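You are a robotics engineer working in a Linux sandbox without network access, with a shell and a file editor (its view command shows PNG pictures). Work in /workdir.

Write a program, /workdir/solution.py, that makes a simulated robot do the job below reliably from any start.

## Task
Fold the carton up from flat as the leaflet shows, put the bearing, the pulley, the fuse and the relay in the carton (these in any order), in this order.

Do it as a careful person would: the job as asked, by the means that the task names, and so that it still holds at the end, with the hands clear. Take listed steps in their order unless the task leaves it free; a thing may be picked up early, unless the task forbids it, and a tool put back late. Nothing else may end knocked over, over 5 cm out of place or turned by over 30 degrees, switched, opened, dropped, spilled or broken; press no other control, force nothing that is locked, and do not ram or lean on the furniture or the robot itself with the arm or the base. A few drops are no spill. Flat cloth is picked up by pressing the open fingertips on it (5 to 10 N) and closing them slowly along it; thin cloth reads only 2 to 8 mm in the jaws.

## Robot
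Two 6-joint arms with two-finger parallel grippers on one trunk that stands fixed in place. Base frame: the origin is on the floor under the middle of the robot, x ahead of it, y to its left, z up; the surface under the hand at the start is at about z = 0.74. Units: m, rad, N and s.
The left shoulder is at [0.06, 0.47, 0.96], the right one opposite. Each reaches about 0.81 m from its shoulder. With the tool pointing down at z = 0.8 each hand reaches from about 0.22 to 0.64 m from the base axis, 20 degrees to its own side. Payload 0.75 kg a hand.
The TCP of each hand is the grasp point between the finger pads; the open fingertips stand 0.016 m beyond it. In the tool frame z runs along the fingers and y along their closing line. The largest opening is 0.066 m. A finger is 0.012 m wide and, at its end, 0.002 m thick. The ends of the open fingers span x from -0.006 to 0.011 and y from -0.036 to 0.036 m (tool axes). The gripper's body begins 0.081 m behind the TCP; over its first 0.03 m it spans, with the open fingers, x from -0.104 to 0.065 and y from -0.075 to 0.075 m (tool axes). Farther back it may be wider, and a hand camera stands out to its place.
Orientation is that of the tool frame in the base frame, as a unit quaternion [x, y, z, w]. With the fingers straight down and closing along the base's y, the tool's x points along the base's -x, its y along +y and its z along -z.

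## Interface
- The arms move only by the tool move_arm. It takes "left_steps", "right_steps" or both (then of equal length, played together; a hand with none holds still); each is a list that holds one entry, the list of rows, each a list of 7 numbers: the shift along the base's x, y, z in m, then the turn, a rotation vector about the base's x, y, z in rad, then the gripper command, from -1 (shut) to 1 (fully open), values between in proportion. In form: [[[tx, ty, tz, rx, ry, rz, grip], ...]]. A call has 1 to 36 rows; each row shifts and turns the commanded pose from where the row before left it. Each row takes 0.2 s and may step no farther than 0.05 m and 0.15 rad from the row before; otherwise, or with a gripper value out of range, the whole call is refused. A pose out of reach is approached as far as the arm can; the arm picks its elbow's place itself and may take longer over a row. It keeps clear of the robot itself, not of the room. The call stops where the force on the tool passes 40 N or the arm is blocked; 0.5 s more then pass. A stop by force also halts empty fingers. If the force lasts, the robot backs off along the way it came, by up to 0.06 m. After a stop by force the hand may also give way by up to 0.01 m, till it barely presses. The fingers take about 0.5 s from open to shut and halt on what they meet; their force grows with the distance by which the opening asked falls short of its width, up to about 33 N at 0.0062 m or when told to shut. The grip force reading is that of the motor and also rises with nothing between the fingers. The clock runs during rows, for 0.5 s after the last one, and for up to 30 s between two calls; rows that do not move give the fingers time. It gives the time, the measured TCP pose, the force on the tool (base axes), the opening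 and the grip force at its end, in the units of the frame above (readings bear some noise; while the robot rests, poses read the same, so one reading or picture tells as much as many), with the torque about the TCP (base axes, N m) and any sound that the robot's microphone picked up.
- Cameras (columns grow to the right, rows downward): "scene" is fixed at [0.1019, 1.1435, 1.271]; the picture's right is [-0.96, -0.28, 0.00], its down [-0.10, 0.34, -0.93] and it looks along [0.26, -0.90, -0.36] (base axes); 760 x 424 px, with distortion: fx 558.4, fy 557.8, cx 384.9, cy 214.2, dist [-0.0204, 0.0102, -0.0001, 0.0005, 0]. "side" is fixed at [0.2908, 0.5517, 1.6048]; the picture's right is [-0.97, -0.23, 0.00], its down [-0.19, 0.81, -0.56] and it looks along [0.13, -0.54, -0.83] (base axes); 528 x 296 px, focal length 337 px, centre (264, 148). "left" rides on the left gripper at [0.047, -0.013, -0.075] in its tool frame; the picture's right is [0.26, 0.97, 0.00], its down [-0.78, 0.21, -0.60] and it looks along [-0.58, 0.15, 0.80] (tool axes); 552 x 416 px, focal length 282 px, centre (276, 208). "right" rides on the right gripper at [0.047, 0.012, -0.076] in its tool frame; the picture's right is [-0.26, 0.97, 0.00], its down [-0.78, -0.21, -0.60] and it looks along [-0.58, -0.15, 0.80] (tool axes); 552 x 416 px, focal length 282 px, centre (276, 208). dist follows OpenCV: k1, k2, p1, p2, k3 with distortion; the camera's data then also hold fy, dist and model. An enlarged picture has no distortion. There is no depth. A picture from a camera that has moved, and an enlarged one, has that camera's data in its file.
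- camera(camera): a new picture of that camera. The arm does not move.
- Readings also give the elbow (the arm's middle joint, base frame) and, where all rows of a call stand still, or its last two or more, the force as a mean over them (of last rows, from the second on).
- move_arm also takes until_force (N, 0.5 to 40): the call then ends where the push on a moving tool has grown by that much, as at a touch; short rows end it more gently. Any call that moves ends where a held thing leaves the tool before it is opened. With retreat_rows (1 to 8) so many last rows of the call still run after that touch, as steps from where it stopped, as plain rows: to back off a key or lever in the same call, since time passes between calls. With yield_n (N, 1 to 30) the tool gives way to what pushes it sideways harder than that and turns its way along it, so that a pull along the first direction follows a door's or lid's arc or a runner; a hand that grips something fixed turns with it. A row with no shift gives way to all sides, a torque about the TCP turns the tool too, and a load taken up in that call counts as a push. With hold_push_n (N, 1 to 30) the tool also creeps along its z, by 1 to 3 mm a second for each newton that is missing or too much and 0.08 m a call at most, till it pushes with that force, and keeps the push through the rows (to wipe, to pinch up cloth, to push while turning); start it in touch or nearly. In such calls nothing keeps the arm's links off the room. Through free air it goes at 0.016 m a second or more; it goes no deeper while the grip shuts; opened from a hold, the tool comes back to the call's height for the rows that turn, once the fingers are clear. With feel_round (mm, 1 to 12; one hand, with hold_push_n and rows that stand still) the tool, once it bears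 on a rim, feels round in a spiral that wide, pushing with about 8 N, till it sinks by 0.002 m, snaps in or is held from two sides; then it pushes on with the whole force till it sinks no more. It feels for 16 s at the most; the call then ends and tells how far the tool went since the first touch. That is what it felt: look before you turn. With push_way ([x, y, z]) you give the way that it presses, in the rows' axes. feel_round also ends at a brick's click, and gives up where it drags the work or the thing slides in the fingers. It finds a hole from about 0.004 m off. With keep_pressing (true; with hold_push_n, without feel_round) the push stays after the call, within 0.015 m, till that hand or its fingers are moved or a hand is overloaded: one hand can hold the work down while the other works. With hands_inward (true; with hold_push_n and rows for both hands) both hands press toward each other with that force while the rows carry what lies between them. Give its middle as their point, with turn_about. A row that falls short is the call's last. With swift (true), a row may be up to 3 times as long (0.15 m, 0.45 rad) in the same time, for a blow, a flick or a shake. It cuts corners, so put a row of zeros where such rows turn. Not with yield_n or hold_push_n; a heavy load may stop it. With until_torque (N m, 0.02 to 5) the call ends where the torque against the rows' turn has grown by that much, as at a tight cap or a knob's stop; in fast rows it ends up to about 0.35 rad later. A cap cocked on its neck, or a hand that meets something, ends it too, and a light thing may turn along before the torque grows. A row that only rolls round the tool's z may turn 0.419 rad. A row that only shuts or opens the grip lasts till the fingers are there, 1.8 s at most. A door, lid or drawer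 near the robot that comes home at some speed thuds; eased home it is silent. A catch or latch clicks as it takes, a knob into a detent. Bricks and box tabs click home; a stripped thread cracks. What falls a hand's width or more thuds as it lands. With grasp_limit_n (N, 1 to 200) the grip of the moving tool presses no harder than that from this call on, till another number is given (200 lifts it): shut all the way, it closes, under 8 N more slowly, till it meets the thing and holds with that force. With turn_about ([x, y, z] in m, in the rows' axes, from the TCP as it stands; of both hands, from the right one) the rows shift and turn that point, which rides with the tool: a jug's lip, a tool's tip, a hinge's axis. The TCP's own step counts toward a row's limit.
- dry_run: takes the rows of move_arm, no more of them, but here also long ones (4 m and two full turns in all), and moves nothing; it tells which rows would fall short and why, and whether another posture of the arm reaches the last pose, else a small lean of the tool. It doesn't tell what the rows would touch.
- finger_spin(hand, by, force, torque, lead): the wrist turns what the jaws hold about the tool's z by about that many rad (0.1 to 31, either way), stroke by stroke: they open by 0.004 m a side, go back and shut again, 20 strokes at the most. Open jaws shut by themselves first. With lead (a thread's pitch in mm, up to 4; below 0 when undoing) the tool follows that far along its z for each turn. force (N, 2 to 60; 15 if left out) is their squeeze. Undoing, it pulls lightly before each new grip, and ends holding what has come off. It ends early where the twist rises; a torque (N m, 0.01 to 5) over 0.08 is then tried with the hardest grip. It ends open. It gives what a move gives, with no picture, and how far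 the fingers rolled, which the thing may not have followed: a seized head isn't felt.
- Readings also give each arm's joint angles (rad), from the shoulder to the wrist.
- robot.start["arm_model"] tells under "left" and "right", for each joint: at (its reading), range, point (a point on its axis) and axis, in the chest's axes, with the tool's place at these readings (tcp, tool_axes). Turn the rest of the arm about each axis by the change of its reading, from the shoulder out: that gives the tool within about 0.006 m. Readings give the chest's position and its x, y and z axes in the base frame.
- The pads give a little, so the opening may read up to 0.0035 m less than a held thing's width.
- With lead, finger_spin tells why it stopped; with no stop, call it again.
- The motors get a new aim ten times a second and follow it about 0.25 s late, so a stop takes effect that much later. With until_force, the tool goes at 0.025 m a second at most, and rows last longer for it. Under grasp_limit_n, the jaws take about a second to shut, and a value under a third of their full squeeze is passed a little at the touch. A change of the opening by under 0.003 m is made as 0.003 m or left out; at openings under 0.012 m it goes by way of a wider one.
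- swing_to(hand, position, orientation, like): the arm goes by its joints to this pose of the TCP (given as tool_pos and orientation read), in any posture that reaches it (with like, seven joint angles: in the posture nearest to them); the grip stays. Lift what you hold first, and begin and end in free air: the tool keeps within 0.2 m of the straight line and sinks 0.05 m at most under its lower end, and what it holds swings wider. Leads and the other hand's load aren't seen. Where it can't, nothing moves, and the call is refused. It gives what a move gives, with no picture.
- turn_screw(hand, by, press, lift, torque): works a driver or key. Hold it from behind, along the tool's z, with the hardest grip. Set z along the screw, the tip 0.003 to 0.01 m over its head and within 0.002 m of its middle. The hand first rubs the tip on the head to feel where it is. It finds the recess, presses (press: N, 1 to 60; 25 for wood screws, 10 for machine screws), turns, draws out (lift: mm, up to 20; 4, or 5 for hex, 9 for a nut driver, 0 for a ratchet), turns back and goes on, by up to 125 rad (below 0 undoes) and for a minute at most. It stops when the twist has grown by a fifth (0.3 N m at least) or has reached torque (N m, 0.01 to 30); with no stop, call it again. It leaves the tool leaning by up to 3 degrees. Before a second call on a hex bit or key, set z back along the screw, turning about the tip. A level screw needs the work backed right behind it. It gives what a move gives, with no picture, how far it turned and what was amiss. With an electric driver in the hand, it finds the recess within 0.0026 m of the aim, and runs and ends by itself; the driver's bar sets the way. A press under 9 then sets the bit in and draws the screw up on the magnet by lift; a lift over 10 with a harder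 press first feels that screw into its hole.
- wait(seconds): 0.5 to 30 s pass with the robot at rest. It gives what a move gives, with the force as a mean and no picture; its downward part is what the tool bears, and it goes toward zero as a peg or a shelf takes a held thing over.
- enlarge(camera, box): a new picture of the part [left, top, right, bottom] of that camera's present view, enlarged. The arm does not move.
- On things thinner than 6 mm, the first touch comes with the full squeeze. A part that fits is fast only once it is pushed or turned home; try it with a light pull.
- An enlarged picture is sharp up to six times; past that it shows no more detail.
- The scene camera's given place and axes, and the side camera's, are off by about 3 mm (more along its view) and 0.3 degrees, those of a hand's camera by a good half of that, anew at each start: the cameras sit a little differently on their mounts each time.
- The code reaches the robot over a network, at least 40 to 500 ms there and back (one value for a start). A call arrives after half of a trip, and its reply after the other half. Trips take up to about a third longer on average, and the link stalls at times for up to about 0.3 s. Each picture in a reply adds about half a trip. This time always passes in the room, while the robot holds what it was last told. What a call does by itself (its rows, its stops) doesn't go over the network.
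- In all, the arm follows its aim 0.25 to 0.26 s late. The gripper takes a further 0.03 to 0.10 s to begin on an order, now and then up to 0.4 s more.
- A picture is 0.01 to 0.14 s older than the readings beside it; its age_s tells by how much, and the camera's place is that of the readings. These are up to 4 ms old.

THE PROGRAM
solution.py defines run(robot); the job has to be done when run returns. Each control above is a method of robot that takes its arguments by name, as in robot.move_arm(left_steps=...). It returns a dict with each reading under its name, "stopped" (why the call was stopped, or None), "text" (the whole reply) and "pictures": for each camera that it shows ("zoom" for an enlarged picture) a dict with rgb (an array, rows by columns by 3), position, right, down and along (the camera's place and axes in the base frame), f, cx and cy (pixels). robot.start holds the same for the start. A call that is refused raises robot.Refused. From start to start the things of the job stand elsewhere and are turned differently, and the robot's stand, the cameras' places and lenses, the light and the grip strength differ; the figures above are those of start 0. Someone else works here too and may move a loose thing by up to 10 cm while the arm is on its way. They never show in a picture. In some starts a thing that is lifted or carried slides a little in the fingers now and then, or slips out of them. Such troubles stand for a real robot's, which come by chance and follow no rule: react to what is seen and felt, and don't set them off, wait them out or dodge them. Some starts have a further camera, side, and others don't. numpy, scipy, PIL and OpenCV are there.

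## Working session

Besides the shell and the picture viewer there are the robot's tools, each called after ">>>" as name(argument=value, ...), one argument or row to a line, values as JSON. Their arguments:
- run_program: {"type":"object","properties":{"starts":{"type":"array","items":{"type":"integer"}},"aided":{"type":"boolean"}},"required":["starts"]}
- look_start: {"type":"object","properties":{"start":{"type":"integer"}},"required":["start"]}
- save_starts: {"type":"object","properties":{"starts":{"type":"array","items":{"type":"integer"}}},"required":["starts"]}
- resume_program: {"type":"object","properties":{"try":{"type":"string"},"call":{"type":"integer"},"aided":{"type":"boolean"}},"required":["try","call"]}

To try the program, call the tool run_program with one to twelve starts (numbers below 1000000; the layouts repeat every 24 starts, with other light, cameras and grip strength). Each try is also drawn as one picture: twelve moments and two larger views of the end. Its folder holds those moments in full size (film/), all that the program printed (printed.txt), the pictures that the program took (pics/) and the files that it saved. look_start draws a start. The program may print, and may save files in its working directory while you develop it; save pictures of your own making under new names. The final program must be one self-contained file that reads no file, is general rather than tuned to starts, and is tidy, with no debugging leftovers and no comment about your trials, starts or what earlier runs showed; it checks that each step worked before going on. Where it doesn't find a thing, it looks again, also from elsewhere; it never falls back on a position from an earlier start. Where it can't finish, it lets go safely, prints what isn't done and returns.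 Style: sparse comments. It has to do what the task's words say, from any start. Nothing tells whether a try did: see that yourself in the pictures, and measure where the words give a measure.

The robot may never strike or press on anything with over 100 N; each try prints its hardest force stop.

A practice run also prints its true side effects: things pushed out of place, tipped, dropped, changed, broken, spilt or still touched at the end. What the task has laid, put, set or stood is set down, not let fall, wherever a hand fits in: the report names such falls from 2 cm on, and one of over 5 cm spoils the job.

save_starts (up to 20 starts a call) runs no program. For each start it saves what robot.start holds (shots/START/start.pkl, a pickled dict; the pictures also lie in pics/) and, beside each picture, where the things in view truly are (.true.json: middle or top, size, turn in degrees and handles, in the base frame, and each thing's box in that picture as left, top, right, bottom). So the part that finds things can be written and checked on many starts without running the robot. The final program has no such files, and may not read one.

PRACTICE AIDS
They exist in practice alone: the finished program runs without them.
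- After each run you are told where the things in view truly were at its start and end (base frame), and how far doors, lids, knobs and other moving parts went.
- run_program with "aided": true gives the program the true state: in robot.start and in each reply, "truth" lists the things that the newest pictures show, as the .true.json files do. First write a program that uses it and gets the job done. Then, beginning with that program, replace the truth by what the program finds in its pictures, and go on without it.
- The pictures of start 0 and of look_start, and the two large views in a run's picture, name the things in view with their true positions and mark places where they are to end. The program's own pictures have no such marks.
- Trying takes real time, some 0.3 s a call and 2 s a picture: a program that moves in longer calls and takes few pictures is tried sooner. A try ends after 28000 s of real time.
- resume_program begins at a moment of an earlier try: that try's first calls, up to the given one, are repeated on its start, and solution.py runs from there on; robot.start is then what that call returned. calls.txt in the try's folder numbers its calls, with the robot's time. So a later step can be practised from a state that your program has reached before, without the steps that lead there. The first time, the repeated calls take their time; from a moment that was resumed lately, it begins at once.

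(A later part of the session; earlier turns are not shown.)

```bash
cd /workdir; cat mk.sh x4.py mkr.py mid.py; cat dev0.py; cat t3.py; cat src/g_run.py
```

```text
#!/bin/bash
cd /workdir; cat src/[a-z]_*.py dev0.py $1 > solution.py; python3 -m py_compile solution.py
_run=run
def run(robot):
    VERBOSE[0]=2
    wrap(Bench,'find_blank',before=lambda *a:CALLS.__setitem__(0,CALLS[0]+1))
    try: _run(robot)
    finally: save(robot)
# usage: mkr.py RUN stepcall body.py  -> builds solution.py that restores the bench; prints the call to resume at
import sys,glob,pickle,numpy as np,subprocess,re
run,call,body=sys.argv[1],int(sys.argv[2]),sys.argv[3]
d=sorted(glob.glob(f'runs/{run}*'))[0]; D=pickle.load(open(d+'/recs.pkl','rb')); S=D['states'][call]
import zlib
if S.get('table'): S['table']=zlib.compress(S['table'])
def plain(x):
    if isinstance(x,dict): return {k:plain(v) for k,v in x.items()}
    if isinstance(x,(list,tuple)): return [plain(v) for v in x]
    if isinstance(x,np.ndarray): return x.tolist()
    if isinstance(x,np.generic): return x.item()
    return x
open('x_r.py','w').write(f'''
SAVED={plain(S)!r}
def restore(robot):
    b=Bench(robot); b.carton.state=dict(SAVED['state']); b.table_edge=SAVED['edge']
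    for a,s in zip(b.rig.arms,SAVED['arms']):
        a.offset,a.mount,a.bias=(np.array(s[k]) for k in ('offset','mount','bias'))
        if 'command' in s: a.command=tuple(map(np.array,s['command'])); a.aim=np.array(s['aim']); a.heading=np.array(s['heading']); a.width=s['width']
    k=Packer(b)
    for p,(place,yaw,*_) in zip(k.parts,SAVED['parts']): p.place,p.yaw=(None if place is None else np.array(place)),yaw
    if SAVED.get('table'):
        import zlib; k.table=np.unpackbits(np.frombuffer(zlib.decompress(SAVED['table']),np.uint8))[:k.table.size].reshape(k.table.shape)>0
    return b,k
'''+open(body).read())
subprocess.run(['./mk.sh','x_r.py'])
L=open(d+'/calls.txt').read().split('\n'); print(d); print('\n'.join(l[:90] for l in L if re.match(r'\s*(\d+)',l) and abs(int(re.match(r'\s*(\d+)',l).group(1))-call)<4))
# usage: mid.py RUN stepcall call body.py : like mkr, but the arms' commands are those after `call`
import sys,glob,pickle,numpy as np,subprocess
run,step,call,body=sys.argv[1],sys.argv[2],int(sys.argv[3]),sys.argv[4]
D=pickle.load(open(sorted(glob.glob(f'runs/{run}*'))[0]+'/recs.pkl','rb'))
T={t[0]:dict(command=[t[2][0].tolist(),t[2][1].tolist()],aim=t[3].tolist(),heading=t[5].tolist(),bias=t[6].tolist(),width=float(t[10]),push=t[7].tolist()) for t in D['trace'] if t[9]==call}
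S={k:float(v) for k,v in [r for r in D['recs'] if r['n']>call][0]['state'].items()}
open('y_m.py','w').write(f'''
def restore_mid(robot):
    b,k=restore(robot); b.carton.state={S!r}
    for a in b.rig.arms:
        s={T!r}[a.name]; a.command=tuple(map(np.array,s['command'])); a.aim,a.heading,a.bias=(np.array(s[x]) for x in ('aim','heading','bias')); a.width=s['width']; a.push=np.array(s['push'])
        off,a.offset=a.offset,np.zeros(6); a.load=a.inverse(*a.command,a.aim)-a.inverse(*a.command_for(a.aim),a.aim); a.offset=off
    return b,k
'''+open(body).read())
subprocess.run(['python3','mkr.py',run,step,'y_m.py'],stdout=subprocess.DEVNULL)


# ---- dev shim
import pickle,time,sys
LOG=open('log.txt','w'); RECS=[]; TRACE=[]; KNOWN={}; CALLS=[0]; VERBOSE=[1]; STATES={}
def log(*a):
    print(*[np.round(x,4).tolist() if isinstance(x,(np.ndarray,list,tuple,float,np.floating)) else x for x in a],file=LOG,flush=True)
_print=print
def print(*a,**k):
    if 'file' not in k: _print('PRINT',*a,file=LOG,flush=True)
    _print(*a,**k)
def mm(x): return np.round(np.asarray(x)*1000).astype(int).tolist()
def angles():
    T=KNOWN; flip='carton' in T and abs(T['carton']['yaw']-90)<60; tr=str.maketrans('lrfb','rlbf') if flip else {}
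    return ' '.join(f"{n}={a:.0f}" for n,a in sorted((''.join(w[0] for w in n.split()[1:]).translate(tr),t['now']) for n,t in T.items() if 'now' in t) if abs(a)>2.5)
def tpose():
    t=KNOWN.get('carton'); return f"c={mm(t['centre'][:2])} {t['yaw']%180-90:.0f}"+(f" tilt{t['tilt']}" if t['tilt'] else '') if t else ''
def short(k): return 'xlr'[0]*0+(k if isinstance(k,str) else {'wall':lambda:'xbf'[k[1]]+'w','ear':lambda:'xrl'[k[1]]+'xbf'[k[2]]+'e'}.get(k[0],lambda:'xrl'[k[1]]+{'outer':'ow','top':'wt','inner':'iw'}[k[0]])())
_take=Rig.take
def take(s,r):
    CALLS[0]+=1; KNOWN.update({t['name']:t for t in r.get('truth',[])}); s.last=r; _take(s,r)
    if r['stopped']: log('STOP',CALLS[0],r['stopped'])
    ex=[l for l in r['text'].split('\n') if l.startswith('heard')]
    if ex: log('  TXT',CALLS[0],*ex)
    for a in s.arms: TRACE.append((a.name,r['t'],a.command,a.aim.copy(),a.q.copy(),a.heading.copy(),a.bias.copy(),np.array(a.push),np.r_[a.force,r[a.name+'_wrist_torque']],CALLS[0],a.opening))
    return r
Rig.take=take
def view(s,arm):
    r=s.robot.camera(camera=arm.name); CALLS[0]+=1; KNOWN.update({t['name']:t for t in r.get('truth',[])}); v=View(r['pictures'][arm.name],arm)
    RECS.append(dict(n=CALLS[0],h=arm.name,pic=v.picture,q=arm.q.copy(),reading=arm.reading,off=arm.offset.copy(),mount=arm.mount.copy(),truth=dict(KNOWN),opening=arm.opening,state=dict(B[0].carton.state))); return v
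Rig.view=view
B=[None]; P=[None]
def wrap(cls,name,after=None,before=None):
    f=getattr(cls,name)
    def g(s,*a,**k):
        if before: before(s,*a,**k)
        r=f(s,*a,**k)
        if after: after(s,r,*a,**k)
        return r
    setattr(cls,name,g)
def nm(a): return [getattr(x,'name',x) for x in a]
def at(f):
    p=f.carton.local(f.arm.tip(f.toward))*1000; return np.round([p[0]*f.arm.side,p[1],p[2]-f.ground*1000]).astype(int).tolist()
def fgo(f,r,*pts,**k):
    if VERBOSE[0]>1: h=f.rig.other(f.arm); h=h if h.holding else None; log('   ',np.round(pts[-1][:3]).astype(int).tolist(),'at',at(f),'lag%.0f'%f.lag,'w%.0f'%(f.arm.opening*1e3),f.arm.force.round().astype(int).tolist(),int(norm(h.force)) if h else '',angles())
wrap(Finger,'go',fgo)
wrap(Finger,'plant',lambda f,r,*a:log('  plant',at(f),'ground %.1f'%(f.ground*1e3),'F',int(norm(f.arm.force))))
wrap(Folder,'press',lambda s,r,spots,lean:log('  press',*[f"{a.name[0]} z{(a.tip()[2]-TABLE)*1e3:.1f} v{s.carton.local(a.tip())[1]*1e3:.0f} F{a.force.round().astype(int).tolist()} r{a.stretch(*a.pose()):.2f}" for a in spots],angles()))
for n in 'lift_ear','pull_wall','flatten_ear','overfold_wall','fold_ear','sweep_ear','push_wall','lift_flap','raise_end','roll_end','seat_end':
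    wrap(Folder,n,lambda s,r,*a,n=n:log(CALLS[0],n,*nm(a),'' if r is None else r,'|',angles()))
_refine=Carton.refine; SHARE=[0,0,None]
def refine(s,*a):
    r=_refine(s,*a); SHARE[:]=r[2],sum(len(m[0]) for m in r[1]),r[0]; return r
Carton.refine=refine
def looked(b,r,arms,*doubts):
    c=b.carton; creases=[k for d in doubts for k in d[0]]; RECS[-1]['doubts']=doubts; RECS[-1]['narms']=len(arms)
    log(CALLS[0],'look',''.join(a.name[0] for a in arms),mm([c['x'],c['y']]),'%.1f z%.1f q%.2f n%d'%(c['yaw'],SHARE[2]['z']*1e3,*SHARE[:2]),*['%s=%.0f'%(short(k),c[k]) for k in creases],'|',tpose(),angles(True) if creases else '')
wrap(Bench,'look',looked)
def snap(b,what,*a,**k):
    log('==',CALLS[0],what); STATES[CALLS[0]]=dict(state=dict(b.carton.state),edge=b.table_edge,arms=[dict(offset=a.offset,mount=a.mount,bias=a.bias.copy(),command=a.command,aim=a.aim.copy(),heading=a.heading.copy(),width=a.width) for a in b.rig.arms],parts=[(p.place,p.yaw) for p in P[0].parts] if P[0] else [],table=np.packbits(P[0].table).tobytes() if P[0] else None)
wrap(Bench,'insist',before=snap)
_init=Bench.__init__
def init(s,robot): _init(s,robot); B[0]=s; KNOWN.update({t['name']:t for t in robot.start.get('truth',[])})
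Bench.__init__=init
_cal=calibrate
def calibrate(*a):
    r=_cal(*a)
    if len(r)>7 or VERBOSE[0]>1: log('cal',r.round(1))
    return r
def save(robot):
    pickle.dump(dict(start=robot.start,recs=RECS,trace=TRACE,states=STATES),open('recs.pkl','wb'))
_move=Rig.move
def rmove(s,ways,*a,**k):
    _move(s,ways,*a,**k)
    if VERBOSE[0] and sys._getframe(1).f_code.co_name=='rock':
        a=list(ways)[0]; c=B[0].carton; p=c.local(a.tip())*1000; z=a.pose()[1][:,2]
        log('    rock',[round(p[0]*a.side),round(p[2])],'lean %.0f w%.1f'%(np.degrees(np.arcsin(-a.side*z@c.u)),a.opening*1e3),a.force.round().astype(int).tolist(),angles())
Rig.move=rmove
_angles=angles; LASTA=[set()]
def angles(full=False):
    now=_angles().split(); 
    if full: LASTA[0]=set(now); return ' '.join(now)
    gone=[n+'=0' for n in {x.split('=')[0] for x in LASTA[0]}-{x.split('=')[0] for x in now}]
    out=[x for x in now if x not in LASTA[0]]+gone; LASTA[0]=set(now); return ' '.join(out)

wrap(Packer,'__init__',lambda s,r,*a:P.__setitem__(0,s))
def tp(n):
    t=KNOWN.get(n); return f"{mm(t['centre'])} {t['yaw']%180:.0f}"+(f" tilt{t['tilt']}" if t.get('tilt') else '') if t else ''
wrap(Packer,'confirm',lambda s,r,p,pl:log(CALLS[0],'confirm',p.name,*([mm(p.place[:2]),int(p.yaw%180),'shape',p.shapes.index(p.shape)] if r else ['NO',mm(pl[:2])]),'|',tp(p.name)))
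wrap(Packer,'survey',lambda s,r,si:log(CALLS[0],'survey',*[f"{p.name[0]}{sc:.2f}{(pl[:2]*100).round().astype(int).tolist()}" for p,sc,pl,*y in r]))
wrap(Packer,'explore',lambda s,r:log('edge',s.bench.table_edge))
wrap(Packer,'pick',lambda s,r,p:log(CALLS[0],'pick',p.name,'tip',mm(r[0].tip()-TABLE*Z),'lean %.0f w%.1f'%(np.degrees(np.arccos(-r[2][2,2])),r[0].opening*1e3),r[0].force.round().astype(int).tolist()))
def sd(s,r,*a,**k):
    if sys._getframe(3).f_code.co_name=='set_down':
        for arm in a[0]: log(CALLS[0],'down',mm(arm.tip()-TABLE*Z),'local',mm(B[0].carton.local(arm.tip())[:2]),'w%.1f'%(arm.opening*1e3),arm.force.round().astype(int).tolist())
wrap(Rig,'touch_down',sd)

wrap(Packer,'lies_inside',lambda s,r,p:log(CALLS[0],'inside',p.name,mm(p.place[:2]),'|',tp(p.name)) if r else None)
def sd2(s,r,*a,**k):
    if sys._getframe(2).f_code.co_name=='seat_end':
        for arm in a[0]: log('  seat',mm(B[0].carton.local(arm.tip())),arm.force.round().astype(int).tolist(),angles())
wrap(Rig,'touch_down',sd2)
import glob,re
# per end: lifts (true set after each), roll outcome
for d in sorted(glob.glob('runs/0[5-7]*')):
    if int(d[5:8])<54: continue
    try: L=open(d+'/log.txt').read().split('\n')
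    except: continue
    out=[];side=None
    for i,l in enumerate(L):
        m=re.match(r'== \d+ roll the (\w)',l)
        if m: side=m.group(1); out.append('|'+side)
        if re.match(r'\d+ lift_flap',l):
            n=next((x for x in L[i+1:i+4] if ' look ' in x),'')
            if '|' in n:
                e,t=n.split('|'); g=lambda s,k:int((re.findall(side+k+r'=(-?\d+)',s) or [0])[0])
                out.append(f"{g(t,'ow')},{g(t,'wt')},{g(t,'iw')}({g(e,'ow')+g(e,'wt')+g(e,'iw')})")
        if l.startswith('PRINT') and 'roll' in l: out.append('FAIL')
    if out: print(d[5:].replace('_start','/'),*out)


def do_job(bench, packer):
    """Gives the steps that are left undone."""
    folding = Folder(bench).steps()
    packing = [(f"put the {part.name} in the carton", packer.pack, part) for part in packer.parts]
    if not (bench.insist("find the blank", bench.find_blank) and bench.insist("look over the table", packer.explore)):
        return folding + packing
    for part in packer.parts:
        bench.insist(f"move the {part.name} aside", packer.move_aside, part, tries=3)
    for index, step in enumerate(folding):
        if not bench.insist(*step):
            return folding[index:] + packing
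    for step in packing:
        bench.insist(*step)
    # Packing a part again only looks, if it still lies in the carton.
    return [step for step in packing if not bench.insist(*step, tries=2)]


def run(robot):
    bench = Bench(robot)
    undone = do_job(bench, Packer(bench))
    bench.withdraw()
    if undone:
        print("Not done: " + "; ".join(step[0] for step in undone) + ".")
    else:
        print("The carton is folded and holds all four parts.")
```

```bash
cd /workdir; ./mk.sh x4.py; cat src/c_*.py
```

```text
def sidewise(arm, u, lean, tilt=0):
    """Fingers down and closing across the carton; the hand leans to its own end, and by tilt away from the robot."""
    v = np.cross(Z, u)
    return tool_axes(-Z - arm.side * tan(lean) * u - tan(tilt) / cos(lean) * v, -arm.side * v)


def endwise(arm, u, lean, tilt=0):
    """As sidewise, but closing along the carton."""
    return tool_axes(-Z - arm.side * tan(lean) * u - tan(tilt) * np.cross(Z, u), -u)


def aimed_at(point, axes, distance, width=OPEN):
    """The pose from which the hand's camera sees the point clear of the fingers."""
    return point - axes @ (distance * unit([-0.27, 0, 0.96]) + [0.047, 0, -0.075]), axes, width


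class Rig:
    """Both arms and their cameras."""

    def __init__(self, robot):
        self.robot = robot
        self.left, self.right = self.arms = Arm(robot.start, "left"), Arm(robot.start, "right")
        self.clicks, self.views = 0, {}

    def other(self, arm):
        return self.left if arm is self.right else self.right

    def take(self, reply):
        for arm in self.arms:
            arm.read(reply)
        self.views.clear()
        self.clicks += sum(line.count("click") for line in reply["text"].split("\n") if line.startswith("heard"))
        return reply

    def view(self, arm):
        return View(self.robot.camera(camera=arm.name)["pictures"][arm.name], arm)

    def move(self, ways, step=0.035, swing=0.12, free=False, carrying=False):
        """Moves each arm of `ways` along its way. In free air the arms learn how far they miss."""
        before = {arm: arm.q.copy() for arm in ways}
        plans = {arm: arm.plan(ways.get(arm, [STAY]), step, swing) for arm in self.arms if arm in ways or arm.holding}
        length = max(map(len, plans.values()))
        plans = {arm: plan + plan[-1:] * (length - len(plan)) for arm, plan in plans.items()}
        poses = {arm: arm.commands(plan) for arm, plan in plans.items()}
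        done = 0
        while done < length:
            done = self.send(plans, poses, done, carrying)
        for arm in ways if free else ():
            arm.learn(abs(arm.q - before[arm]) > 0.01)

    def travel(self, goals, carrying=False):
        """Takes each hand up, over and down to its goal, a list of poses."""
        ways = {}
        for arm, way in goals.items():
            arm.relax()
            (here, axes), (there, turned, width) = arm.target(), way[0]
            ways[arm] = [(np.maximum(here, ALOFT), axes, None), (np.maximum(there, ALOFT), turned, width), *way, STAY]
        self.move(ways, free=True, carrying=carrying)

    def send(self, plans, poses, first, carrying):
        """Plays as many stations from `first` on as one call takes; gives the next one to play."""
        rows, stations = {arm: [] for arm in plans}, []
        for index in range(first, len(next(iter(plans.values())))):
            steps = {arm: np.r_[poses[arm][index][0] - arm.command[0], turn_of(poses[arm][index][1] @ arm.command[1].T)]
                     for arm in plans}
            n = int(np.ceil(max(max(norm(s[:3]) / 0.049, norm(s[3:]) / 0.148, 0.1) for s in steps.values())))
            if len(stations) + n > 36:
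                break
            stations += [index] * n
            for arm, step in steps.items():
                arm.command, (arm.aim, arm.width) = poses[arm][index], plans[arm][index]
                rows[arm] += [[*map(float, step / n), float(np.clip(2 * arm.width / OPEN - 1, -1, 1))]] * n
        try:
            reply = self.take(self.robot.move_arm(**{arm.name + "_steps": [rows[arm]] for arm in rows}))
        except self.robot.Refused as refusal:
            raise Setback(f"a move was refused: {refusal}")
        reason = reply["stopped"]
        if not reason:
            return stations[-1] + 1
        row = re.search(r"row (\d+)", reason)
        reached = stations[min(int(row.group(1)), len(stations)) - 1] if row else first
        for arm in self.arms:
            if arm in plans or arm.name in reason:
                arm.halt(plans[arm][reached][1] if arm in plans else arm.width)
        # Card that brushes both fingers passes for a held thing.
        if "left the tool" in reason and not carrying:
            return reached
        raise Setback(reason.split(";")[0])

    def touch_down(self, poses, force):
        """Lowers the hands to these poses and pushes down till the force reads this much; the push stays on."""
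        ways = {arm: [pose] for arm, pose in poses.items()}
        while ways:
            for arm in ways:
                arm.push = arm.push - np.clip(force - arm.force[2], 2.5, 5) * Z
            self.move(ways, step=0.005)
            ways = {arm: [STAY] for arm in ways if arm.force[2] < force - 2 and norm(arm.push) < 45}
        for arm in poses:
            if arm.force[2] < 0.6 * force:
                raise Setback("a fingertip found nothing to stand on")
            position, axes = arm.target()
            standing = arm.inverse(np.r_[position[:2], arm.pose()[0][2]], axes, arm.aim)
            arm.aim, arm.load, arm.push = standing, arm.aim + arm.effort(arm.aim) - standing, NONE


class Sighting:
    """Where one hand's camera saw the flat blank, in the camera's own axes, and how surely."""

    def __init__(self, carton, view, state, matches):
        (axes, *_), (origin, *_) = carton.frames(state)
        panel, points, pixels, normal = matches
        self.view, self.mark = view, points.mean(0)
        middle = origin + axes @ self.mark
        self.seen = view.axes.T @ (middle - view.position), view.axes.T @ axes
        spokes = carton.placed(state, panel, points) - middle
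        shown = [view.project(middle + view.axes @ nudge[:3] + spokes @ turn(view.axes @ nudge[3:]).T)
                 for nudge in 1e-5 * np.eye(7, 6, -1)]
        slope = np.sum((np.array(shown[1:]) - shown[0]) * normal, 2) / 1.5e-5
        covariance = np.linalg.inv(slope @ slope.T) + np.diag([7e-4] * 3 + [2e-3] * 3) ** 2
        self.weight = np.linalg.inv(np.linalg.cholesky(covariance))

    def misfit(self, axes, origin):
        view = self.view
        return self.weight @ np.r_[self.seen[0] - view.axes.T @ (origin + axes @ self.mark - view.position),
                                   turn_of(self.seen[1] @ axes.T @ view.axes)]


def calibrate(arms, carton, sightings):
    """Finds the joints' zero errors, the cameras' seats and the blank's pose that agree with all sightings."""
    spread = np.tile([0.025, 0.015, 0.015, 0.04, 0.03, 0.03] + [0.0012] * 3 + [0.003] * 3, len(arms))

    def errors(guess):
        state = {**carton.state, **dict(zip(carton.POSE, guess[:3] * [0.01, 0.01, 1] + pose))}
        (axes, *_), (origin, *_) = carton.frames(state)
        for arm, values in zip(arms, (guess[3:] * spread).reshape(-1, 12)):
            arm.offset, arm.mount = values[:6], values[6:]
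        for s in sightings:
            s.view.place(s.view.arm.offset, s.view.arm.mount)
        return state, np.array([s.misfit(axes, origin) for s in sightings]).reshape(-1, 6)

    pose = np.array([carton[key] for key in carton.POSE])
    fit = least_squares(lambda guess: np.r_[errors(guess)[1].ravel(), guess[3:], guess[:3] / 2],
                        np.zeros(3 + len(spread)), loss="soft_l1", f_scale=2, ftol=1e-4)
    carton.state, misses = errors(fit.x)
    return np.linalg.norm(misses, axis=1)
```

>>> run_program(
  starts=[199,196,193,202],
  aided=true,
)

```text
start 199: the program ran to its end; ended at 752 s after 467 calls; force stops 0; side effects: none; picture: runs/092_start199/film.png
truly, at the start (base frame, m): carton middle [0.424, -0.059, 0.741], turned 86.0 degrees; bearing middle [0.265, 0.394, 0.75], turned -20.0 degrees; carton inside top [0.42, -0.058, 0.743], turned 86.0 degrees; pulley middle [0.443, 0.343, 0.755], turned -75.0 degrees; fuse middle [0.557, -0.304, 0.754], turned -150.0 degrees; relay middle [0.277, -0.263, 0.756], turned -42.0 degrees; carton left outer wall middle [0.413, -0.206, 0.741], turned to 0.0 degrees (shut 90.0, open 0.0); carton left back ear middle [0.309, -0.2, 0.741], turned to 0.0 degrees (shut 90.0, open 0.0); carton left wall top middle [0.411, -0.238, 0.741], turned to 0.0 degrees (shut 90.0, open 0.0); carton left inner wall middle [0.409, -0.27, 0.741], turned to 0.0 degrees (shut 90.0, open 0.0); carton right back ear middle [0.331, 0.098, 0.741], turned to 0.0 degrees (shut 90.0, open 0.0); carton right outer wall middle [0.435, 0.088, 0.741], turned to 0.0 degrees (shut 90.0, open 0.0); carton right wall top middle [0.438, 0.121, 0.741], turned to 0.0 degrees (shut 90.0, open 0.0);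 carton back wall middle [0.319, -0.051, 0.741], turned to 0.0 degrees (shut 90.0, open 0.0); carton left front ear middle [0.517, -0.215, 0.741], turned to 0.0 degrees (shut 90.0, open 0.0); carton right inner wall middle [0.44, 0.152, 0.741], turned to 0.0 degrees (shut 90.0, open 0.0)
truly, at the end (base frame, m): carton middle [0.392, -0.004, 0.741], turned 92.0 degrees; bearing middle [0.355, 0.052, 0.753], turned 2.0 degrees; carton inside top [0.388, -0.004, 0.743], turned 92.0 degrees; pulley middle [0.418, 0.054, 0.758], turned -66.0 degrees; fuse middle [0.391, -0.065, 0.757], turned -178.0 degrees; relay middle [0.401, -0.006, 0.759], turned 2.0 degrees; carton right wall top middle [0.388, 0.111, 0.799], turned to 91.9 degrees (shut 90.0, open 0.0); carton left wall top middle [0.395, -0.119, 0.799], turned to 92.0 degrees (shut 90.0, open 0.0); carton right outer wall middle [0.388, 0.115, 0.771], turned to 89.5 degrees (shut 90.0, open 0.0); carton left outer wall middle [0.395, -0.122, 0.771], turned to 89.5 degrees (shut 90.0, open 0.0); carton right inner wall middle [0.388, 0.108, 0.771], turned to 87.4 degrees (shut 90.0, open 0.0); carton left inner wall middle [0.395, -0.115, 0.771], turned to 87.3 degrees (shut 90.0, open 0.0); carton right front ear middle [0.43, 0.113, 0.77], turned to 89.6 degrees (shut 90.0, open 0.0); carton left back ear middle [0.353, -0.12, 0.77], turned to 89.6 degrees (shut 90.0, open 0.0); carton right back ear middle [0.346, 0.11, 0.77], turned to 89.6 degrees (shut 90.0, open 0.0); carton left front ear middle [0.437, -0.117, 0.77], turned to 89.6 degrees (shut 90.0, open 0.0)
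truly, parts that move: carton left outer wall turns from 90 (shut) to 0 (open) degrees: 0 at the start, -2.5 to 90.5 on the way, 89.5 at the end; carton left back ear turns from 90 (shut) to 0 (open) degrees: 0 at the start, -74 to 159.3 on the way, 89.6 at the end; carton left wall top turns from 90 (shut) to 0 (open) degrees: 0 at the start, 0 to 98.8 on the way, 92 at the end; carton left inner wall turns from 90 (shut) to 0 (open) degrees: 0 at the start, 0 to 112.7 on the way, 87.3 at the end; carton right back ear turns from 90 (shut) to 0 (open) degrees: 0 at the start, -74 to 162.9 on the way, 89.6 at the end; carton right outer wall turns from 90 (shut) to 0 (open) degrees: 0 at the start, -0.1 to 90.5 on the way, 89.5 at the end; carton right wall top turns from 90 (shut) to 0 (open) degrees: 0 at the start, 0 to 98.4 on the way, 91.9 at the end; carton back wall turns from 90 (shut) to 0 (open) degrees: 0 at the start, 0 to 160 on the way, 89.3 at the end
The carton is folded and holds all four parts.

start 196: the program ran to its end; ended at 701 s after 420 calls; force stops 0; side effects: none; picture: runs/092_start196/film.png
truly, at the start (base frame, m): carton middle [0.412, -0.015, 0.741], turned -88.0 degrees; bearing middle [0.458, 0.274, 0.75], turned 107.0 degrees; carton inside top [0.416, -0.014, 0.743], turned -88.0 degrees; pulley middle [0.488, 0.381, 0.755], turned 166.0 degrees; fuse middle [0.283, -0.354, 0.754], turned 149.0 degrees; relay middle [0.627, -0.362, 0.756], turned 27.0 degrees; carton right outer wall middle [0.418, -0.162, 0.741], turned to 0.0 degrees (shut 90.0, open 0.0); carton right wall top middle [0.42, -0.194, 0.741], turned to 0.0 degrees (shut 90.0, open 0.0); carton right front ear middle [0.314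, -0.168, 0.741], turned to 0.0 degrees (shut 90.0, open 0.0); carton right inner wall middle [0.421, -0.226, 0.741], turned to 0.0 degrees (shut 90.0, open 0.0); carton right back ear middle [0.523, -0.16, 0.741], turned to 0.0 degrees (shut 90.0, open 0.0); carton left front ear middle [0.302, 0.131, 0.741], turned to 0.0 degrees (shut 90.0, open 0.0); carton front wall middle [0.307, -0.019, 0.741], turned to 0.0 degrees (shut 90.0, open 0.0); carton left outer wall middle [0.407, 0.133, 0.741], turned to 0.0 degrees (shut 90.0, open 0.0); carton left wall top middle [0.405, 0.165, 0.741], turned to 0.0 degrees (shut 90.0, open 0.0); carton left inner wall middle [0.404, 0.197, 0.741], turned to 0.0 degrees (shut 90.0, open 0.0)
truly, at the end (base frame, m): carton middle [0.391, 0.003, 0.741], turned -84.0 degrees; bearing middle [0.351, 0.059, 0.753], turned 116.0 degrees; carton inside top [0.395, 0.003, 0.743], turned -84.0 degrees; pulley middle [0.415, 0.065, 0.758], turned -177.0 degrees; fuse middle [0.398, -0.058, 0.757], turned -174.0 degrees; relay middle [0.399, 0.001, 0.759], turned 6.0 degrees; carton right wall top middle [0.403, -0.112, 0.799], turned to 92.3 degrees (shut 90.0, open 0.0); carton left wall top middle [0.379, 0.117, 0.799], turned to 91.6 degrees (shut 90.0, open 0.0); carton right outer wall middle [0.404, -0.115, 0.771], turned to 89.5 degrees (shut 90.0, open 0.0); carton left outer wall middle [0.379, 0.121, 0.771], turned to 89.5 degrees (shut 90.0, open 0.0); carton right inner wall middle [0.403, -0.108, 0.771], turned to 87.0 degrees (shut 90.0, open 0.0); carton right front ear middle [0.361, -0.116, 0.77], turned to 89.6 degrees (shut 90.0, open 0.0); carton left inner wall middle [0.379, 0.113, 0.771], turned to 87.6 degrees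 (shut 90.0, open 0.0); carton left back ear middle [0.421, 0.122, 0.77], turned to 89.6 degrees (shut 90.0, open 0.0); carton right back ear middle [0.445, -0.107, 0.77], turned to 89.6 degrees (shut 90.0, open 0.0); carton left front ear middle [0.337, 0.113, 0.77], turned to 89.6 degrees (shut 90.0, open 0.0)
truly, parts that move: carton right outer wall turns from 90 (shut) to 0 (open) degrees: 0 at the start, -3.1 to 90.5 on the way, 89.5 at the end; carton right wall top turns from 90 (shut) to 0 (open) degrees: 0 at the start, 0 to 98.8 on the way, 92.3 at the end; carton right front ear turns from 90 (shut) to 0 (open) degrees: 0 at the start, -75.9 to 155.9 on the way, 89.6 at the end; carton right inner wall turns from 90 (shut) to 0 (open) degrees: 0 at the start, 0 to 112.5 on the way, 87 at the end; carton right back ear turns from 90 (shut) to 0 (open) degrees: 0 at the start, -69.4 to 165.7 on the way, 89.6 at the end; carton left front ear turns from 90 (shut) to 0 (open) degrees: 0 at the start, -75.9 to 164.4 on the way, 89.6 at the end; carton front wall turns from 90 (shut) to 0 (open) degrees: 0 at the start, 0 to 160.6 on the way, 89.3 at the end; carton left outer wall turns from 90 (shut) to 0 (open) degrees: 0 at the start, -0.1 to 90.5 on the way, 89.5 at the end
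The carton is folded and holds all four parts.

start 193: the program ran to its end; ended at 706 s after 423 calls; force stops 0; side effects: none; picture: runs/092_start193/film.png
truly, at the start (base frame, m): carton middle [0.515, -0.008, 0.741], turned -92.0 degrees; bearing middle [0.648, 0.268, 0.75], turned 8.0 degrees; carton inside top [0.519, -0.008, 0.743], turned -92.0 degrees; pulley middle [0.471, 0.318, 0.755], turned 171.0 degrees; fuse middle [0.408, -0.442, 0.754], turned -135.0 degrees; relay middle [0.593, -0.323, 0.756], turned 159.0 degrees; carton right front ear middle [0.404, -0.153, 0.741], turned to 0.0 degrees (shut 90.0, open 0.0); carton right inner wall middle [0.506, -0.219, 0.741], turned to 0.0 degrees (shut 90.0, open 0.0); carton left front ear middle [0.416, 0.146, 0.741], turned to 0.0 degrees (shut 90.0, open 0.0); carton right wall top middle [0.507, -0.187, 0.741], turned to 0.0 degrees (shut 90.0, open 0.0); carton right outer wall middle [0.509, -0.155, 0.741], turned to 0.0 degrees (shut 90.0, open 0.0); carton front wall middle [0.409, -0.003, 0.741], turned to 0.0 degrees (shut 90.0, open 0.0); carton left outer wall middle [0.521, 0.14, 0.741], turned to 0.0 degrees (shut 90.0, open 0.0); carton left wall top middle [0.522, 0.172, 0.741], turned to 0.0 degrees (shut 90.0, open 0.0); carton left inner wall middle [0.523, 0.204, 0.741], turned to 0.0 degrees (shut 90.0, open 0.0); carton right back ear middle [0.613, -0.161, 0.741], turned to 0.0 degrees (shut 90.0, open 0.0)
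truly, at the end (base frame, m): carton middle [0.404, -0.005, 0.741], turned -87.0 degrees; bearing middle [0.364, 0.049, 0.753], turned 16.0 degrees; carton inside top [0.408, -0.005, 0.743], turned -87.0 degrees; pulley middle [0.429, 0.053, 0.758], turned -172.0 degrees; fuse middle [0.404, -0.065, 0.757], turned -177.0 degrees; relay middle [0.395, -0.007, 0.759], turned -177.0 degrees; carton right wall top middle [0.41, -0.12, 0.799], turned to 92.5 degrees (shut 90.0, open 0.0); carton left wall top middle [0.399, 0.11, 0.799], turned to 91.7 degrees (shut 90.0, open 0.0); carton right outer wall middle [0.41, -0.123, 0.771], turned to 89.5 degrees (shut 90.0, open 0.0); carton left outer wall middle [0.399, 0.113, 0.771], turned to 89.5 degrees (shut 90.0, open 0.0); carton right inner wall middle [0.41, -0.116, 0.771], turned to 86.8 degrees (shut 90.0, open 0.0); carton left inner wall middle [0.399, 0.106, 0.771], turned to 87.6 degrees (shut 90.0, open 0.0); carton right back ear middle [0.452, -0.118, 0.77], turned to 89.6 degrees (shut 90.0, open 0.0); carton left back ear middle [0.441, 0.112, 0.77], turned to 89.6 degrees (shut 90.0, open 0.0); carton left front ear middle [0.357, 0.108, 0.77], turned to 89.6 degrees (shut 90.0, open 0.0); carton front wall middle [0.328, -0.009, 0.771], turned to 89.3 degrees (shut 90.0, open 0.0)
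truly, parts that move: carton right front ear turns from 90 (shut) to 0 (open) degrees: 0 at the start, -75.2 to 158.7 on the way, 89.6 at the end; carton right inner wall turns from 90 (shut) to 0 (open) degrees: 0 at the start, 0 to 111.7 on the way, 86.8 at the end; carton left front ear turns from 90 (shut) to 0 (open) degrees: 0 at the start, -75.2 to 164.5 on the way, 89.6 at the end; carton right wall top turns from 90 (shut) to 0 (open) degrees: 0 at the start, 0 to 99.8 on the way, 92.5 at the end; carton right outer wall turns from 90 (shut) to 0 (open) degrees: 0 at the start, -2.8 to 90.5 on the way, 89.5 at the end; carton front wall turns from 90 (shut) to 0 (open) degrees: 0 at the start, 0 to 160.3 on the way, 89.3 at the end; carton left outer wall turns from 90 (shut) to 0 (open) degrees: 0 at the start, -0.1 to 90.5 on the way, 89.5 at the end; carton left wall top turns from 90 (shut) to 0 (open) degrees: 0 at the start, 0 to 98.3 on the way, 91.7 at the end
Trying to move the pulley aside: the jaws missed the pulley.
The carton is folded and holds all four parts.

start 202: the program ran to its end; ended at 808 s after 471 calls; force stops 0; side effects: none; picture: runs/092_start202/film.png
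truly, at the start (base frame, m): carton middle [0.411, -0.012, 0.741], turned -109.0 degrees; bearing middle [0.311, 0.418, 0.75], turned -43.0 degrees; carton inside top [0.414, -0.013, 0.743], turned -109.0 degrees; pulley middle [0.347, 0.306, 0.755], turned -117.0 degrees; fuse middle [0.392, -0.296, 0.754], turned -19.0 degrees; relay middle [0.589, -0.386, 0.756], turned 122.0 degrees; carton left front ear middle [0.36, 0.163, 0.741], turned to 0.0 degrees (shut 90.0, open 0.0); carton left outer wall middle [0.458, 0.127, 0.741], turned to 0.0 degrees (shut 90.0, open 0.0); carton left wall top middle [0.469, 0.158, 0.741], turned to 0.0 degrees (shut 90.0, open 0.0); carton left inner wall middle [0.479, 0.188, 0.741], turned to 0.0 degrees (shut 90.0, open 0.0); carton front wall middle [0.311, 0.022, 0.741], turned to 0.0 degrees (shut 90.0, open 0.0); carton left back ear middle [0.558, 0.096, 0.741], turned to 0.0 degrees (shut 90.0, open 0.0); carton right front ear middle [0.264, -0.12, 0.741], turned to 0.0 degrees (shut 90.0, open 0.0); carton back wall middle [0.511, -0.046, 0.741], turned to 0.0 degrees (shut 90.0, open 0.0); carton right outer wall middle [0.363, -0.152, 0.741], turned to 0.0 degrees (shut 90.0, open 0.0); carton right wall top middle [0.353, -0.182, 0.741], turned to 0.0 degrees (shut 90.0, open 0.0)
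truly, at the end (base frame, m): carton middle [0.398, -0.003, 0.741], turned -88.0 degrees; bearing middle [0.361, 0.05, 0.753], turned -29.0 degrees; carton inside top [0.402, -0.003, 0.743], turned -88.0 degrees; pulley middle [0.426, 0.054, 0.758], turned -105.0 degrees; fuse middle [0.391, -0.061, 0.757], turned 2.0 degrees; relay middle [0.385, -0.006, 0.759], turned -178.0 degrees; carton right wall top middle [0.403, -0.118, 0.799], turned to 92.6 degrees (shut 90.0, open 0.0); carton left wall top middle [0.394, 0.112, 0.799], turned to 91.7 degrees (shut 90.0, open 0.0); carton right outer wall middle [0.403, -0.122, 0.771], turned to 89.5 degrees (shut 90.0, open 0.0); carton left outer wall middle [0.394, 0.115, 0.771], turned to 89.5 degrees (shut 90.0, open 0.0); carton right inner wall middle [0.403, -0.115, 0.771], turned to 86.7 degrees (shut 90.0, open 0.0); carton right front ear middle [0.361, -0.12, 0.77], turned to 89.6 degrees (shut 90.0, open 0.0); carton right back ear middle [0.445, -0.117, 0.77], turned to 89.6 degrees (shut 90.0, open 0.0); carton left inner wall middle [0.394, 0.108, 0.771], turned to 87.6 degrees (shut 90.0, open 0.0); carton left back ear middle [0.436, 0.113, 0.77], turned to 89.6 degrees (shut 90.0, open 0.0); carton left front ear middle [0.352, 0.11, 0.77], turned to 89.6 degrees (shut 90.0, open 0.0)
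truly, parts that move: carton left front ear turns from 90 (shut) to 0 (open) degrees: 0 at the start, -74.1 to 163.1 on the way, 89.6 at the end; carton left outer wall turns from 90 (shut) to 0 (open) degrees: 0 at the start, -0.1 to 90.5 on the way, 89.5 at the end; carton left wall top turns from 90 (shut) to 0 (open) degrees: 0 at the start, -0.5 to 98.3 on the way, 91.7 at the end; carton left inner wall turns from 90 (shut) to 0 (open) degrees: 0 at the start, -0.4 to 112.1 on the way, 87.6 at the end; carton front wall turns from 90 (shut) to 0 (open) degrees: 0 at the start, 0 to 160 on the way, 89.3 at the end; carton left back ear turns from 90 (shut) to 0 (open) degrees: 0 at the start, -66 to 160.9 on the way, 89.6 at the end; carton right front ear turns from 90 (shut) to 0 (open) degrees: 0 at the start, -74.1 to 163 on the way, 89.6 at the end; carton back wall turns from 90 (shut) to 0 (open) degrees: 0 at the start, 0 to 159 on the way, 89.3 at the end
Trying to roll the left end over: the end slips off the finger.
The carton is folded and holds all four parts.
```

```bash
cd /workdir; grep -n "^== " runs/092_start199/log.txt | tail -14; awk '/roll the left end/,/put the bearing/' runs/092_start199/log.txt | cut -c1-175 | head -100; ls runs/091_start199/pics/*.png | wc -l; grep -c camera runs/091_start199/calls.txt; cat runs/091_start199/pics/423_right.json | head -40
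```

```text
115:== 235 fold the left front ear in
125:== 246 fold the left back ear in
135:== 256 fold the right front ear in
145:== 267 fold the right back ear in
155:== 278 roll the left end over
202:== 327 roll the right end over
243:== 375 put the bearing in the carton
249:== 396 put the pulley in the carton
255:== 416 put the relay in the carton
261:== 436 put the fuse in the carton
267:== 455 put the bearing in the carton
269:== 458 put the pulley in the carton
271:== 460 put the relay in the carton
273:== 463 put the fuse in the carton
== 278 roll the left end over
278 look lr [386, -4] 1.4 z0.3 q0.99 n377 low=-1 lwt=6 liw=-4 | c=[386, -5] 1 bw=77 fw=80 lbe=82 lfe=83 rbe=83 rfe=81
278 look lr [386, -4] 1.4 z0.3 q0.98 n377 | c=[386, -5] 1 
  press r z3.7 v-2 F[-5, -7, 17] r0.47 
282 look l [388, -2] 1.3 z0.4 q0.98 n186 | c=[387, -3] 1 
282 look l [388, -2] 1.3 z0.4 q0.98 n186 low=-2 lwt=9 liw=-5 | c=[387, -3] 1 bw=77 fw=80 lbe=82 lfe=83 rbe=83 rfe=81
  plant [246, -2, 0] ground 1.5 F 14
    [238, 0, 0] at [239, -1, 0] lag1 w66 [-10, 15, 7] 17 
    [234, 0, 25] at [234, 1, 25] lag1 w66 [0, 9, -5] 13 liw=9 low=3 lwt=10
    [228, 0, 39] at [228, 1, 37] lag3 w66 [2, 9, -5] 13 liw=15 lwt=16
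    [217, 0, 52] at [216, -1, 48] lag4 w66 [3, 5, -3] 13 lwt=36 low=0
    [197, 0, 57] at [194, 0, 60] lag5 w66 [-7, 9, 8] 11 lwt=60
    [258, 0, 38] at [257, 1, 38] lag1 w66 [8, -4, -3] 14 lwt=26 liw=0
290 lift_flap left  | 
292 look l [388, -2] 1.1 z0.5 q0.93 n189 low=-0 lwt=25 liw=1 | c=[389, -3] 1 bw=77 fw=80 lbe=82 lfe=83 lwt=26 rbe=83 rfe=81
292 look l [389, -2] 1.0 z0.5 q0.96 n188 low=1 lwt=25 liw=0 | c=[389, -3] 1 bw=77 fw=80 lbe=82 lfe=83 lwt=26 rbe=83 rfe=81
    [178, 0, 6] at [178, 2, 4] lag2 w66 [-6, 7, 4] 13 liw=4 low=5 lwt=32
    [162, 0, 25] at [164, 4, 27] lag5 w66 [0, 5, -6] 12 liw=3 low=32 lwt=27
    [147, 0, 42] at [146, 3, 42] lag3 w66 [3, 1, -8] 14 low=57
    [127, 0, 50] at [123, 2, 52] lag4 w66 [-4, 7, 2] 12 lbe=88 lfe=88 low=84
    [210, 0, 75] at [209, 0, 75] lag1 w66 [7, -4, -5] 14 lbe=83 lfe=83 low=39
298 raise_end left  | 
300 look l [389, -2] 1.0 z0.6 q0.91 n155 low=37 lwt=82 liw=10 | c=[389, -3] 1 bw=77 fw=80 lbe=83 lfe=83 liw=3 low=39 lwt=27 rbe=83 rfe=81
    [85, -76, 43] at [86, -80, 45] lag5 w0 [-13, 14, 13] 15 fw=92 lfe=88 low=37
    [85, -100, 43] at [86, -101, 42] lag2 w0 [5, -7, -6] 15 fw=87 lfe=83
303 push_wall left -1  | 
    [85, 76, 43] at [88, 81, 46] lag7 w0 [15, -7, -3] 13 bw=92 lbe=88 low=36
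    [85, 100, 43] at [84, 101, 42] lag1 w0 [-9, 7, 2] 12 bw=88 lbe=84
306 push_wall left 1  | 
    [100, 0, 86] at [99, 1, 87] lag1 w66 [-6, 6, 3] 12 bw=85 fw=84 lbe=90 lfe=90 liw=4 low=89 lwt=34
    [79, 0, 70] at [79, 2, 71] lag2 w55 [-7, 7, 5] 12 liw=12 low=90 lwt=63
    [77, 0, 53] at [79, 2, 51] lag3 w49 [-3, 3, 4] 12 fw=85 lbe=89 lfe=89 liw=13 low=88 lwt=94
    [75, 0, 35] at [76, 0, 34] lag2 w49 [-5, 6, 5] 12 bw=86 fw=86 lbe=90 lfe=90 liw=28 low=89 lwt=98
    [87, 0, 16] at [85, -2, 18] lag3 w36 [-6, 5, 5] 12 liw=51 low=90
    rock [111, 22] lean 8 w12.1 [3, -3, 4] liw=105 lwt=70
    rock [110, 17] lean -3 w16.0 [-8, 8, 3] 
    rock [112, 17] lean 8 w9.7 [11, -9, -4] liw=113 lwt=67
  TXT 316 heard: click, click
    rock [113, 16] lean -4 w8.6 [-7, 10, 8] liw=100 lwt=80
    rock [114, 16] lean -8 w9.7 [-8, 11, 5] lwt=81
    rock [110, 15] lean -9 w32.8 [-2, 3, 2] bw=87 fw=87 liw=99
    rock [110, 17] lean -0 w32.8 [8, -10, -6] bw=88
319 roll_end left  | 
322 look lr [390, -3] 1.6 z-0.1 q0.94 n479 low=85 lwt=85 liw=42 | c=[390, -5] 1 bw=88 fw=87 lbe=90 lfe=90 liw=99 low=90 lwt=81 rbe=83 rfe=81
  seat [-113, -3, 61] [2, -3, 22] fw=88 liw=87 lwt=92
    [113, 0, 80] at [112, -1, 80] lag2 w0 [2, -1, -6]  
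327 seat_end left  | 
== 327 roll the right end over
330 look lr [390, -3] 1.6 z0.2 q0.96 n474 row=-1 rwt=5 riw=-4 | c=[390, -5] 1 bw=88 fw=88 lbe=90 lfe=90 liw=87 low=90 lwt=92 rbe=83 rfe=81
330 look lr [390, -3] 1.6 z0.2 q0.97 n474 | c=[390, -5] 1 
  press l z5.6 v-0 F[-4, 6, 18] r0.48 
335 look r [391, -4] 1.4 z0.2 q0.94 n226 | c=[391, -6] 1 
335 look r [391, -4] 1.4 z0.2 q0.93 n227 row=-0 rwt=7 riw=-7 | c=[391, -6] 1 bw=88 fw=88 lbe=90 lfe=90 liw=87 low=90 lwt=92 rbe=83 rfe=81
  plant [245, -3, 0] ground 0.3 F 15
    [238, 0, 0] at [239, -2, 0] lag2 w66 [-10, -16, 10] 21 
    [234, 0, 27] at [234, 0, 26] lag1 w66 [-1, -11, -5] 21 riw=12 rwt=12
    [228, 0, 39] at [226, 0, 38] lag2 w66 [2, -8, -4] 19 riw=15 rwt=24
    [217, 0, 52] at [210, -8, 47] lag11 w66 [1, -4, -5] 15 riw=14 row=10 rwt=31
    [197, 0, 57] at [193, -4, 55] lag6 w66 [-8, -9, 2] 16 row=15 rwt=41
    [258, 0, 38] at [260, 1, 38] lag2 w66 [2, 1, 3] 14 rwt=16 row=0 riw=0
343 lift_flap right  | 
345 look r [392, -4] 1.7 z-0.1 q0.88 n234 row=1 rwt=12 riw=3 | c=[392, -7] 2 bw=88 fw=88 lbe=90 lfe=90 liw=87 low=90 lwt=92 rbe=83 rfe=81 rwt=16
345 look r [392, -4] 1.8 z-0.1 q0.92 n236 row=0 rwt=21 riw=-4 | c=[392, -7] 2 bw=88 fw=88 lbe=90 lfe=90 liw=87 low=90 lwt=92 rbe=83 rfe=81 rwt=16
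    [178, 0, 6] at [178, 0, 7] lag1 w66 [-5, -6, 3] 14 riw=6 row=9 rwt=25
    [162, 0, 25] at [165, 3, 27] lag5 w66 [0, -3, -9] 14 rfe=82 riw=3 row=33 rwt=18
    [147, 0, 42] at [145, 2, 46] lag5 w66 [1, -2, -7] 14 rbe=87 rfe=87 row=62 rwt=17
    [127, 0, 50] at [121, 1, 54] lag6 w66 [-5, -6, 4] 14 rbe=90 rfe=90 row=89
    [210, 0, 75] at [210, 3, 74] lag3 w66 [6, 2, -5] 16 row=41
351 raise_end right  | 
353 look r [392, -4] 1.8 z-0.3 q0.76 n188 row=67 rwt=78 riw=17 | c=[392, -7] 2 bw=88 fw=88 lbe=90 lfe=90 liw=87 low=90 lwt=92 rbe=90 rfe=90 riw=3 row=40 rwt=17
    [100, 0, 86] at [102, 2, 87] lag3 w66 [-7, -7, 3] 12 riw=7 row=90 rwt=28
    [79, 0, 70] at [80, 6, 73] lag6 w54 [-5, -6, 4] 13 riw=13 rwt=60
    [77, 0, 53] at [81, 3, 51] lag5 w49 [-3, -4, 4] 13 row=88 rwt=95
    [75, 0, 35] at [77, 1, 33] lag3 w49 [-5, -6, 5] 12 riw=28 rwt=99
    [87, 0, 16] at [86, 1, 17] lag2 w36 [-6, -6, 5] 13 riw=50 row=89 rwt=98
    rock [113, 20] lean 7 w12.1 [6, 4, -1] riw=104 row=90 rwt=71
    rock [112, 16] lean -3 w16.4 [-6, -8, 2] 
    rock [114, 16] lean 7 w9.4 [9, 8, -3] riw=113 rwt=67
  TXT 363 heard: click, click
    rock [115, 16] lean -4 w8.6 [-6, -9, 6] riw=100 rwt=80
    rock [115, 15] lean -8 w9.7 [-10, -11, 6] riw=99 rwt=81
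    rock [112, 15] lean -9 w32.8 [-3, -3, 0] riw=98
    rock [111, 18] lean -0 w32.8 [9, 9, -5] 
366 roll_end right  | 
369 look lr [391, -2] 2.2 z-0.3 q0.94 n543 row=84 rwt=76 riw=95 | c=[391, -4] 2 bw=88 fw=88 lbe=90 lfe=90 liw=87 low=90 lwt=92 rbe=90 rfe=90 riw=98 row=90 rwt=81
  seat [114, -2, 60] [-5, -6, 22] bw=89 fw=89 riw=87 rwt=92
    [113, 0, 80] at [113, -1, 80] lag1 w0 [0, 0, -5]  
375 seat_end right  | 
== 375 put the bearing in the carton
116
112
{"position": [0.393, -0.348, 0.929], "right": [-0.9824, 0.1621, 0.0923], "down": [0.1588, 0.4669, 0.8699], "along": [0.098, 0.8693, -0.4845], "f": 282.2, "cx": 276.0, "cy": 208.0, "age_s": 0.023}
```

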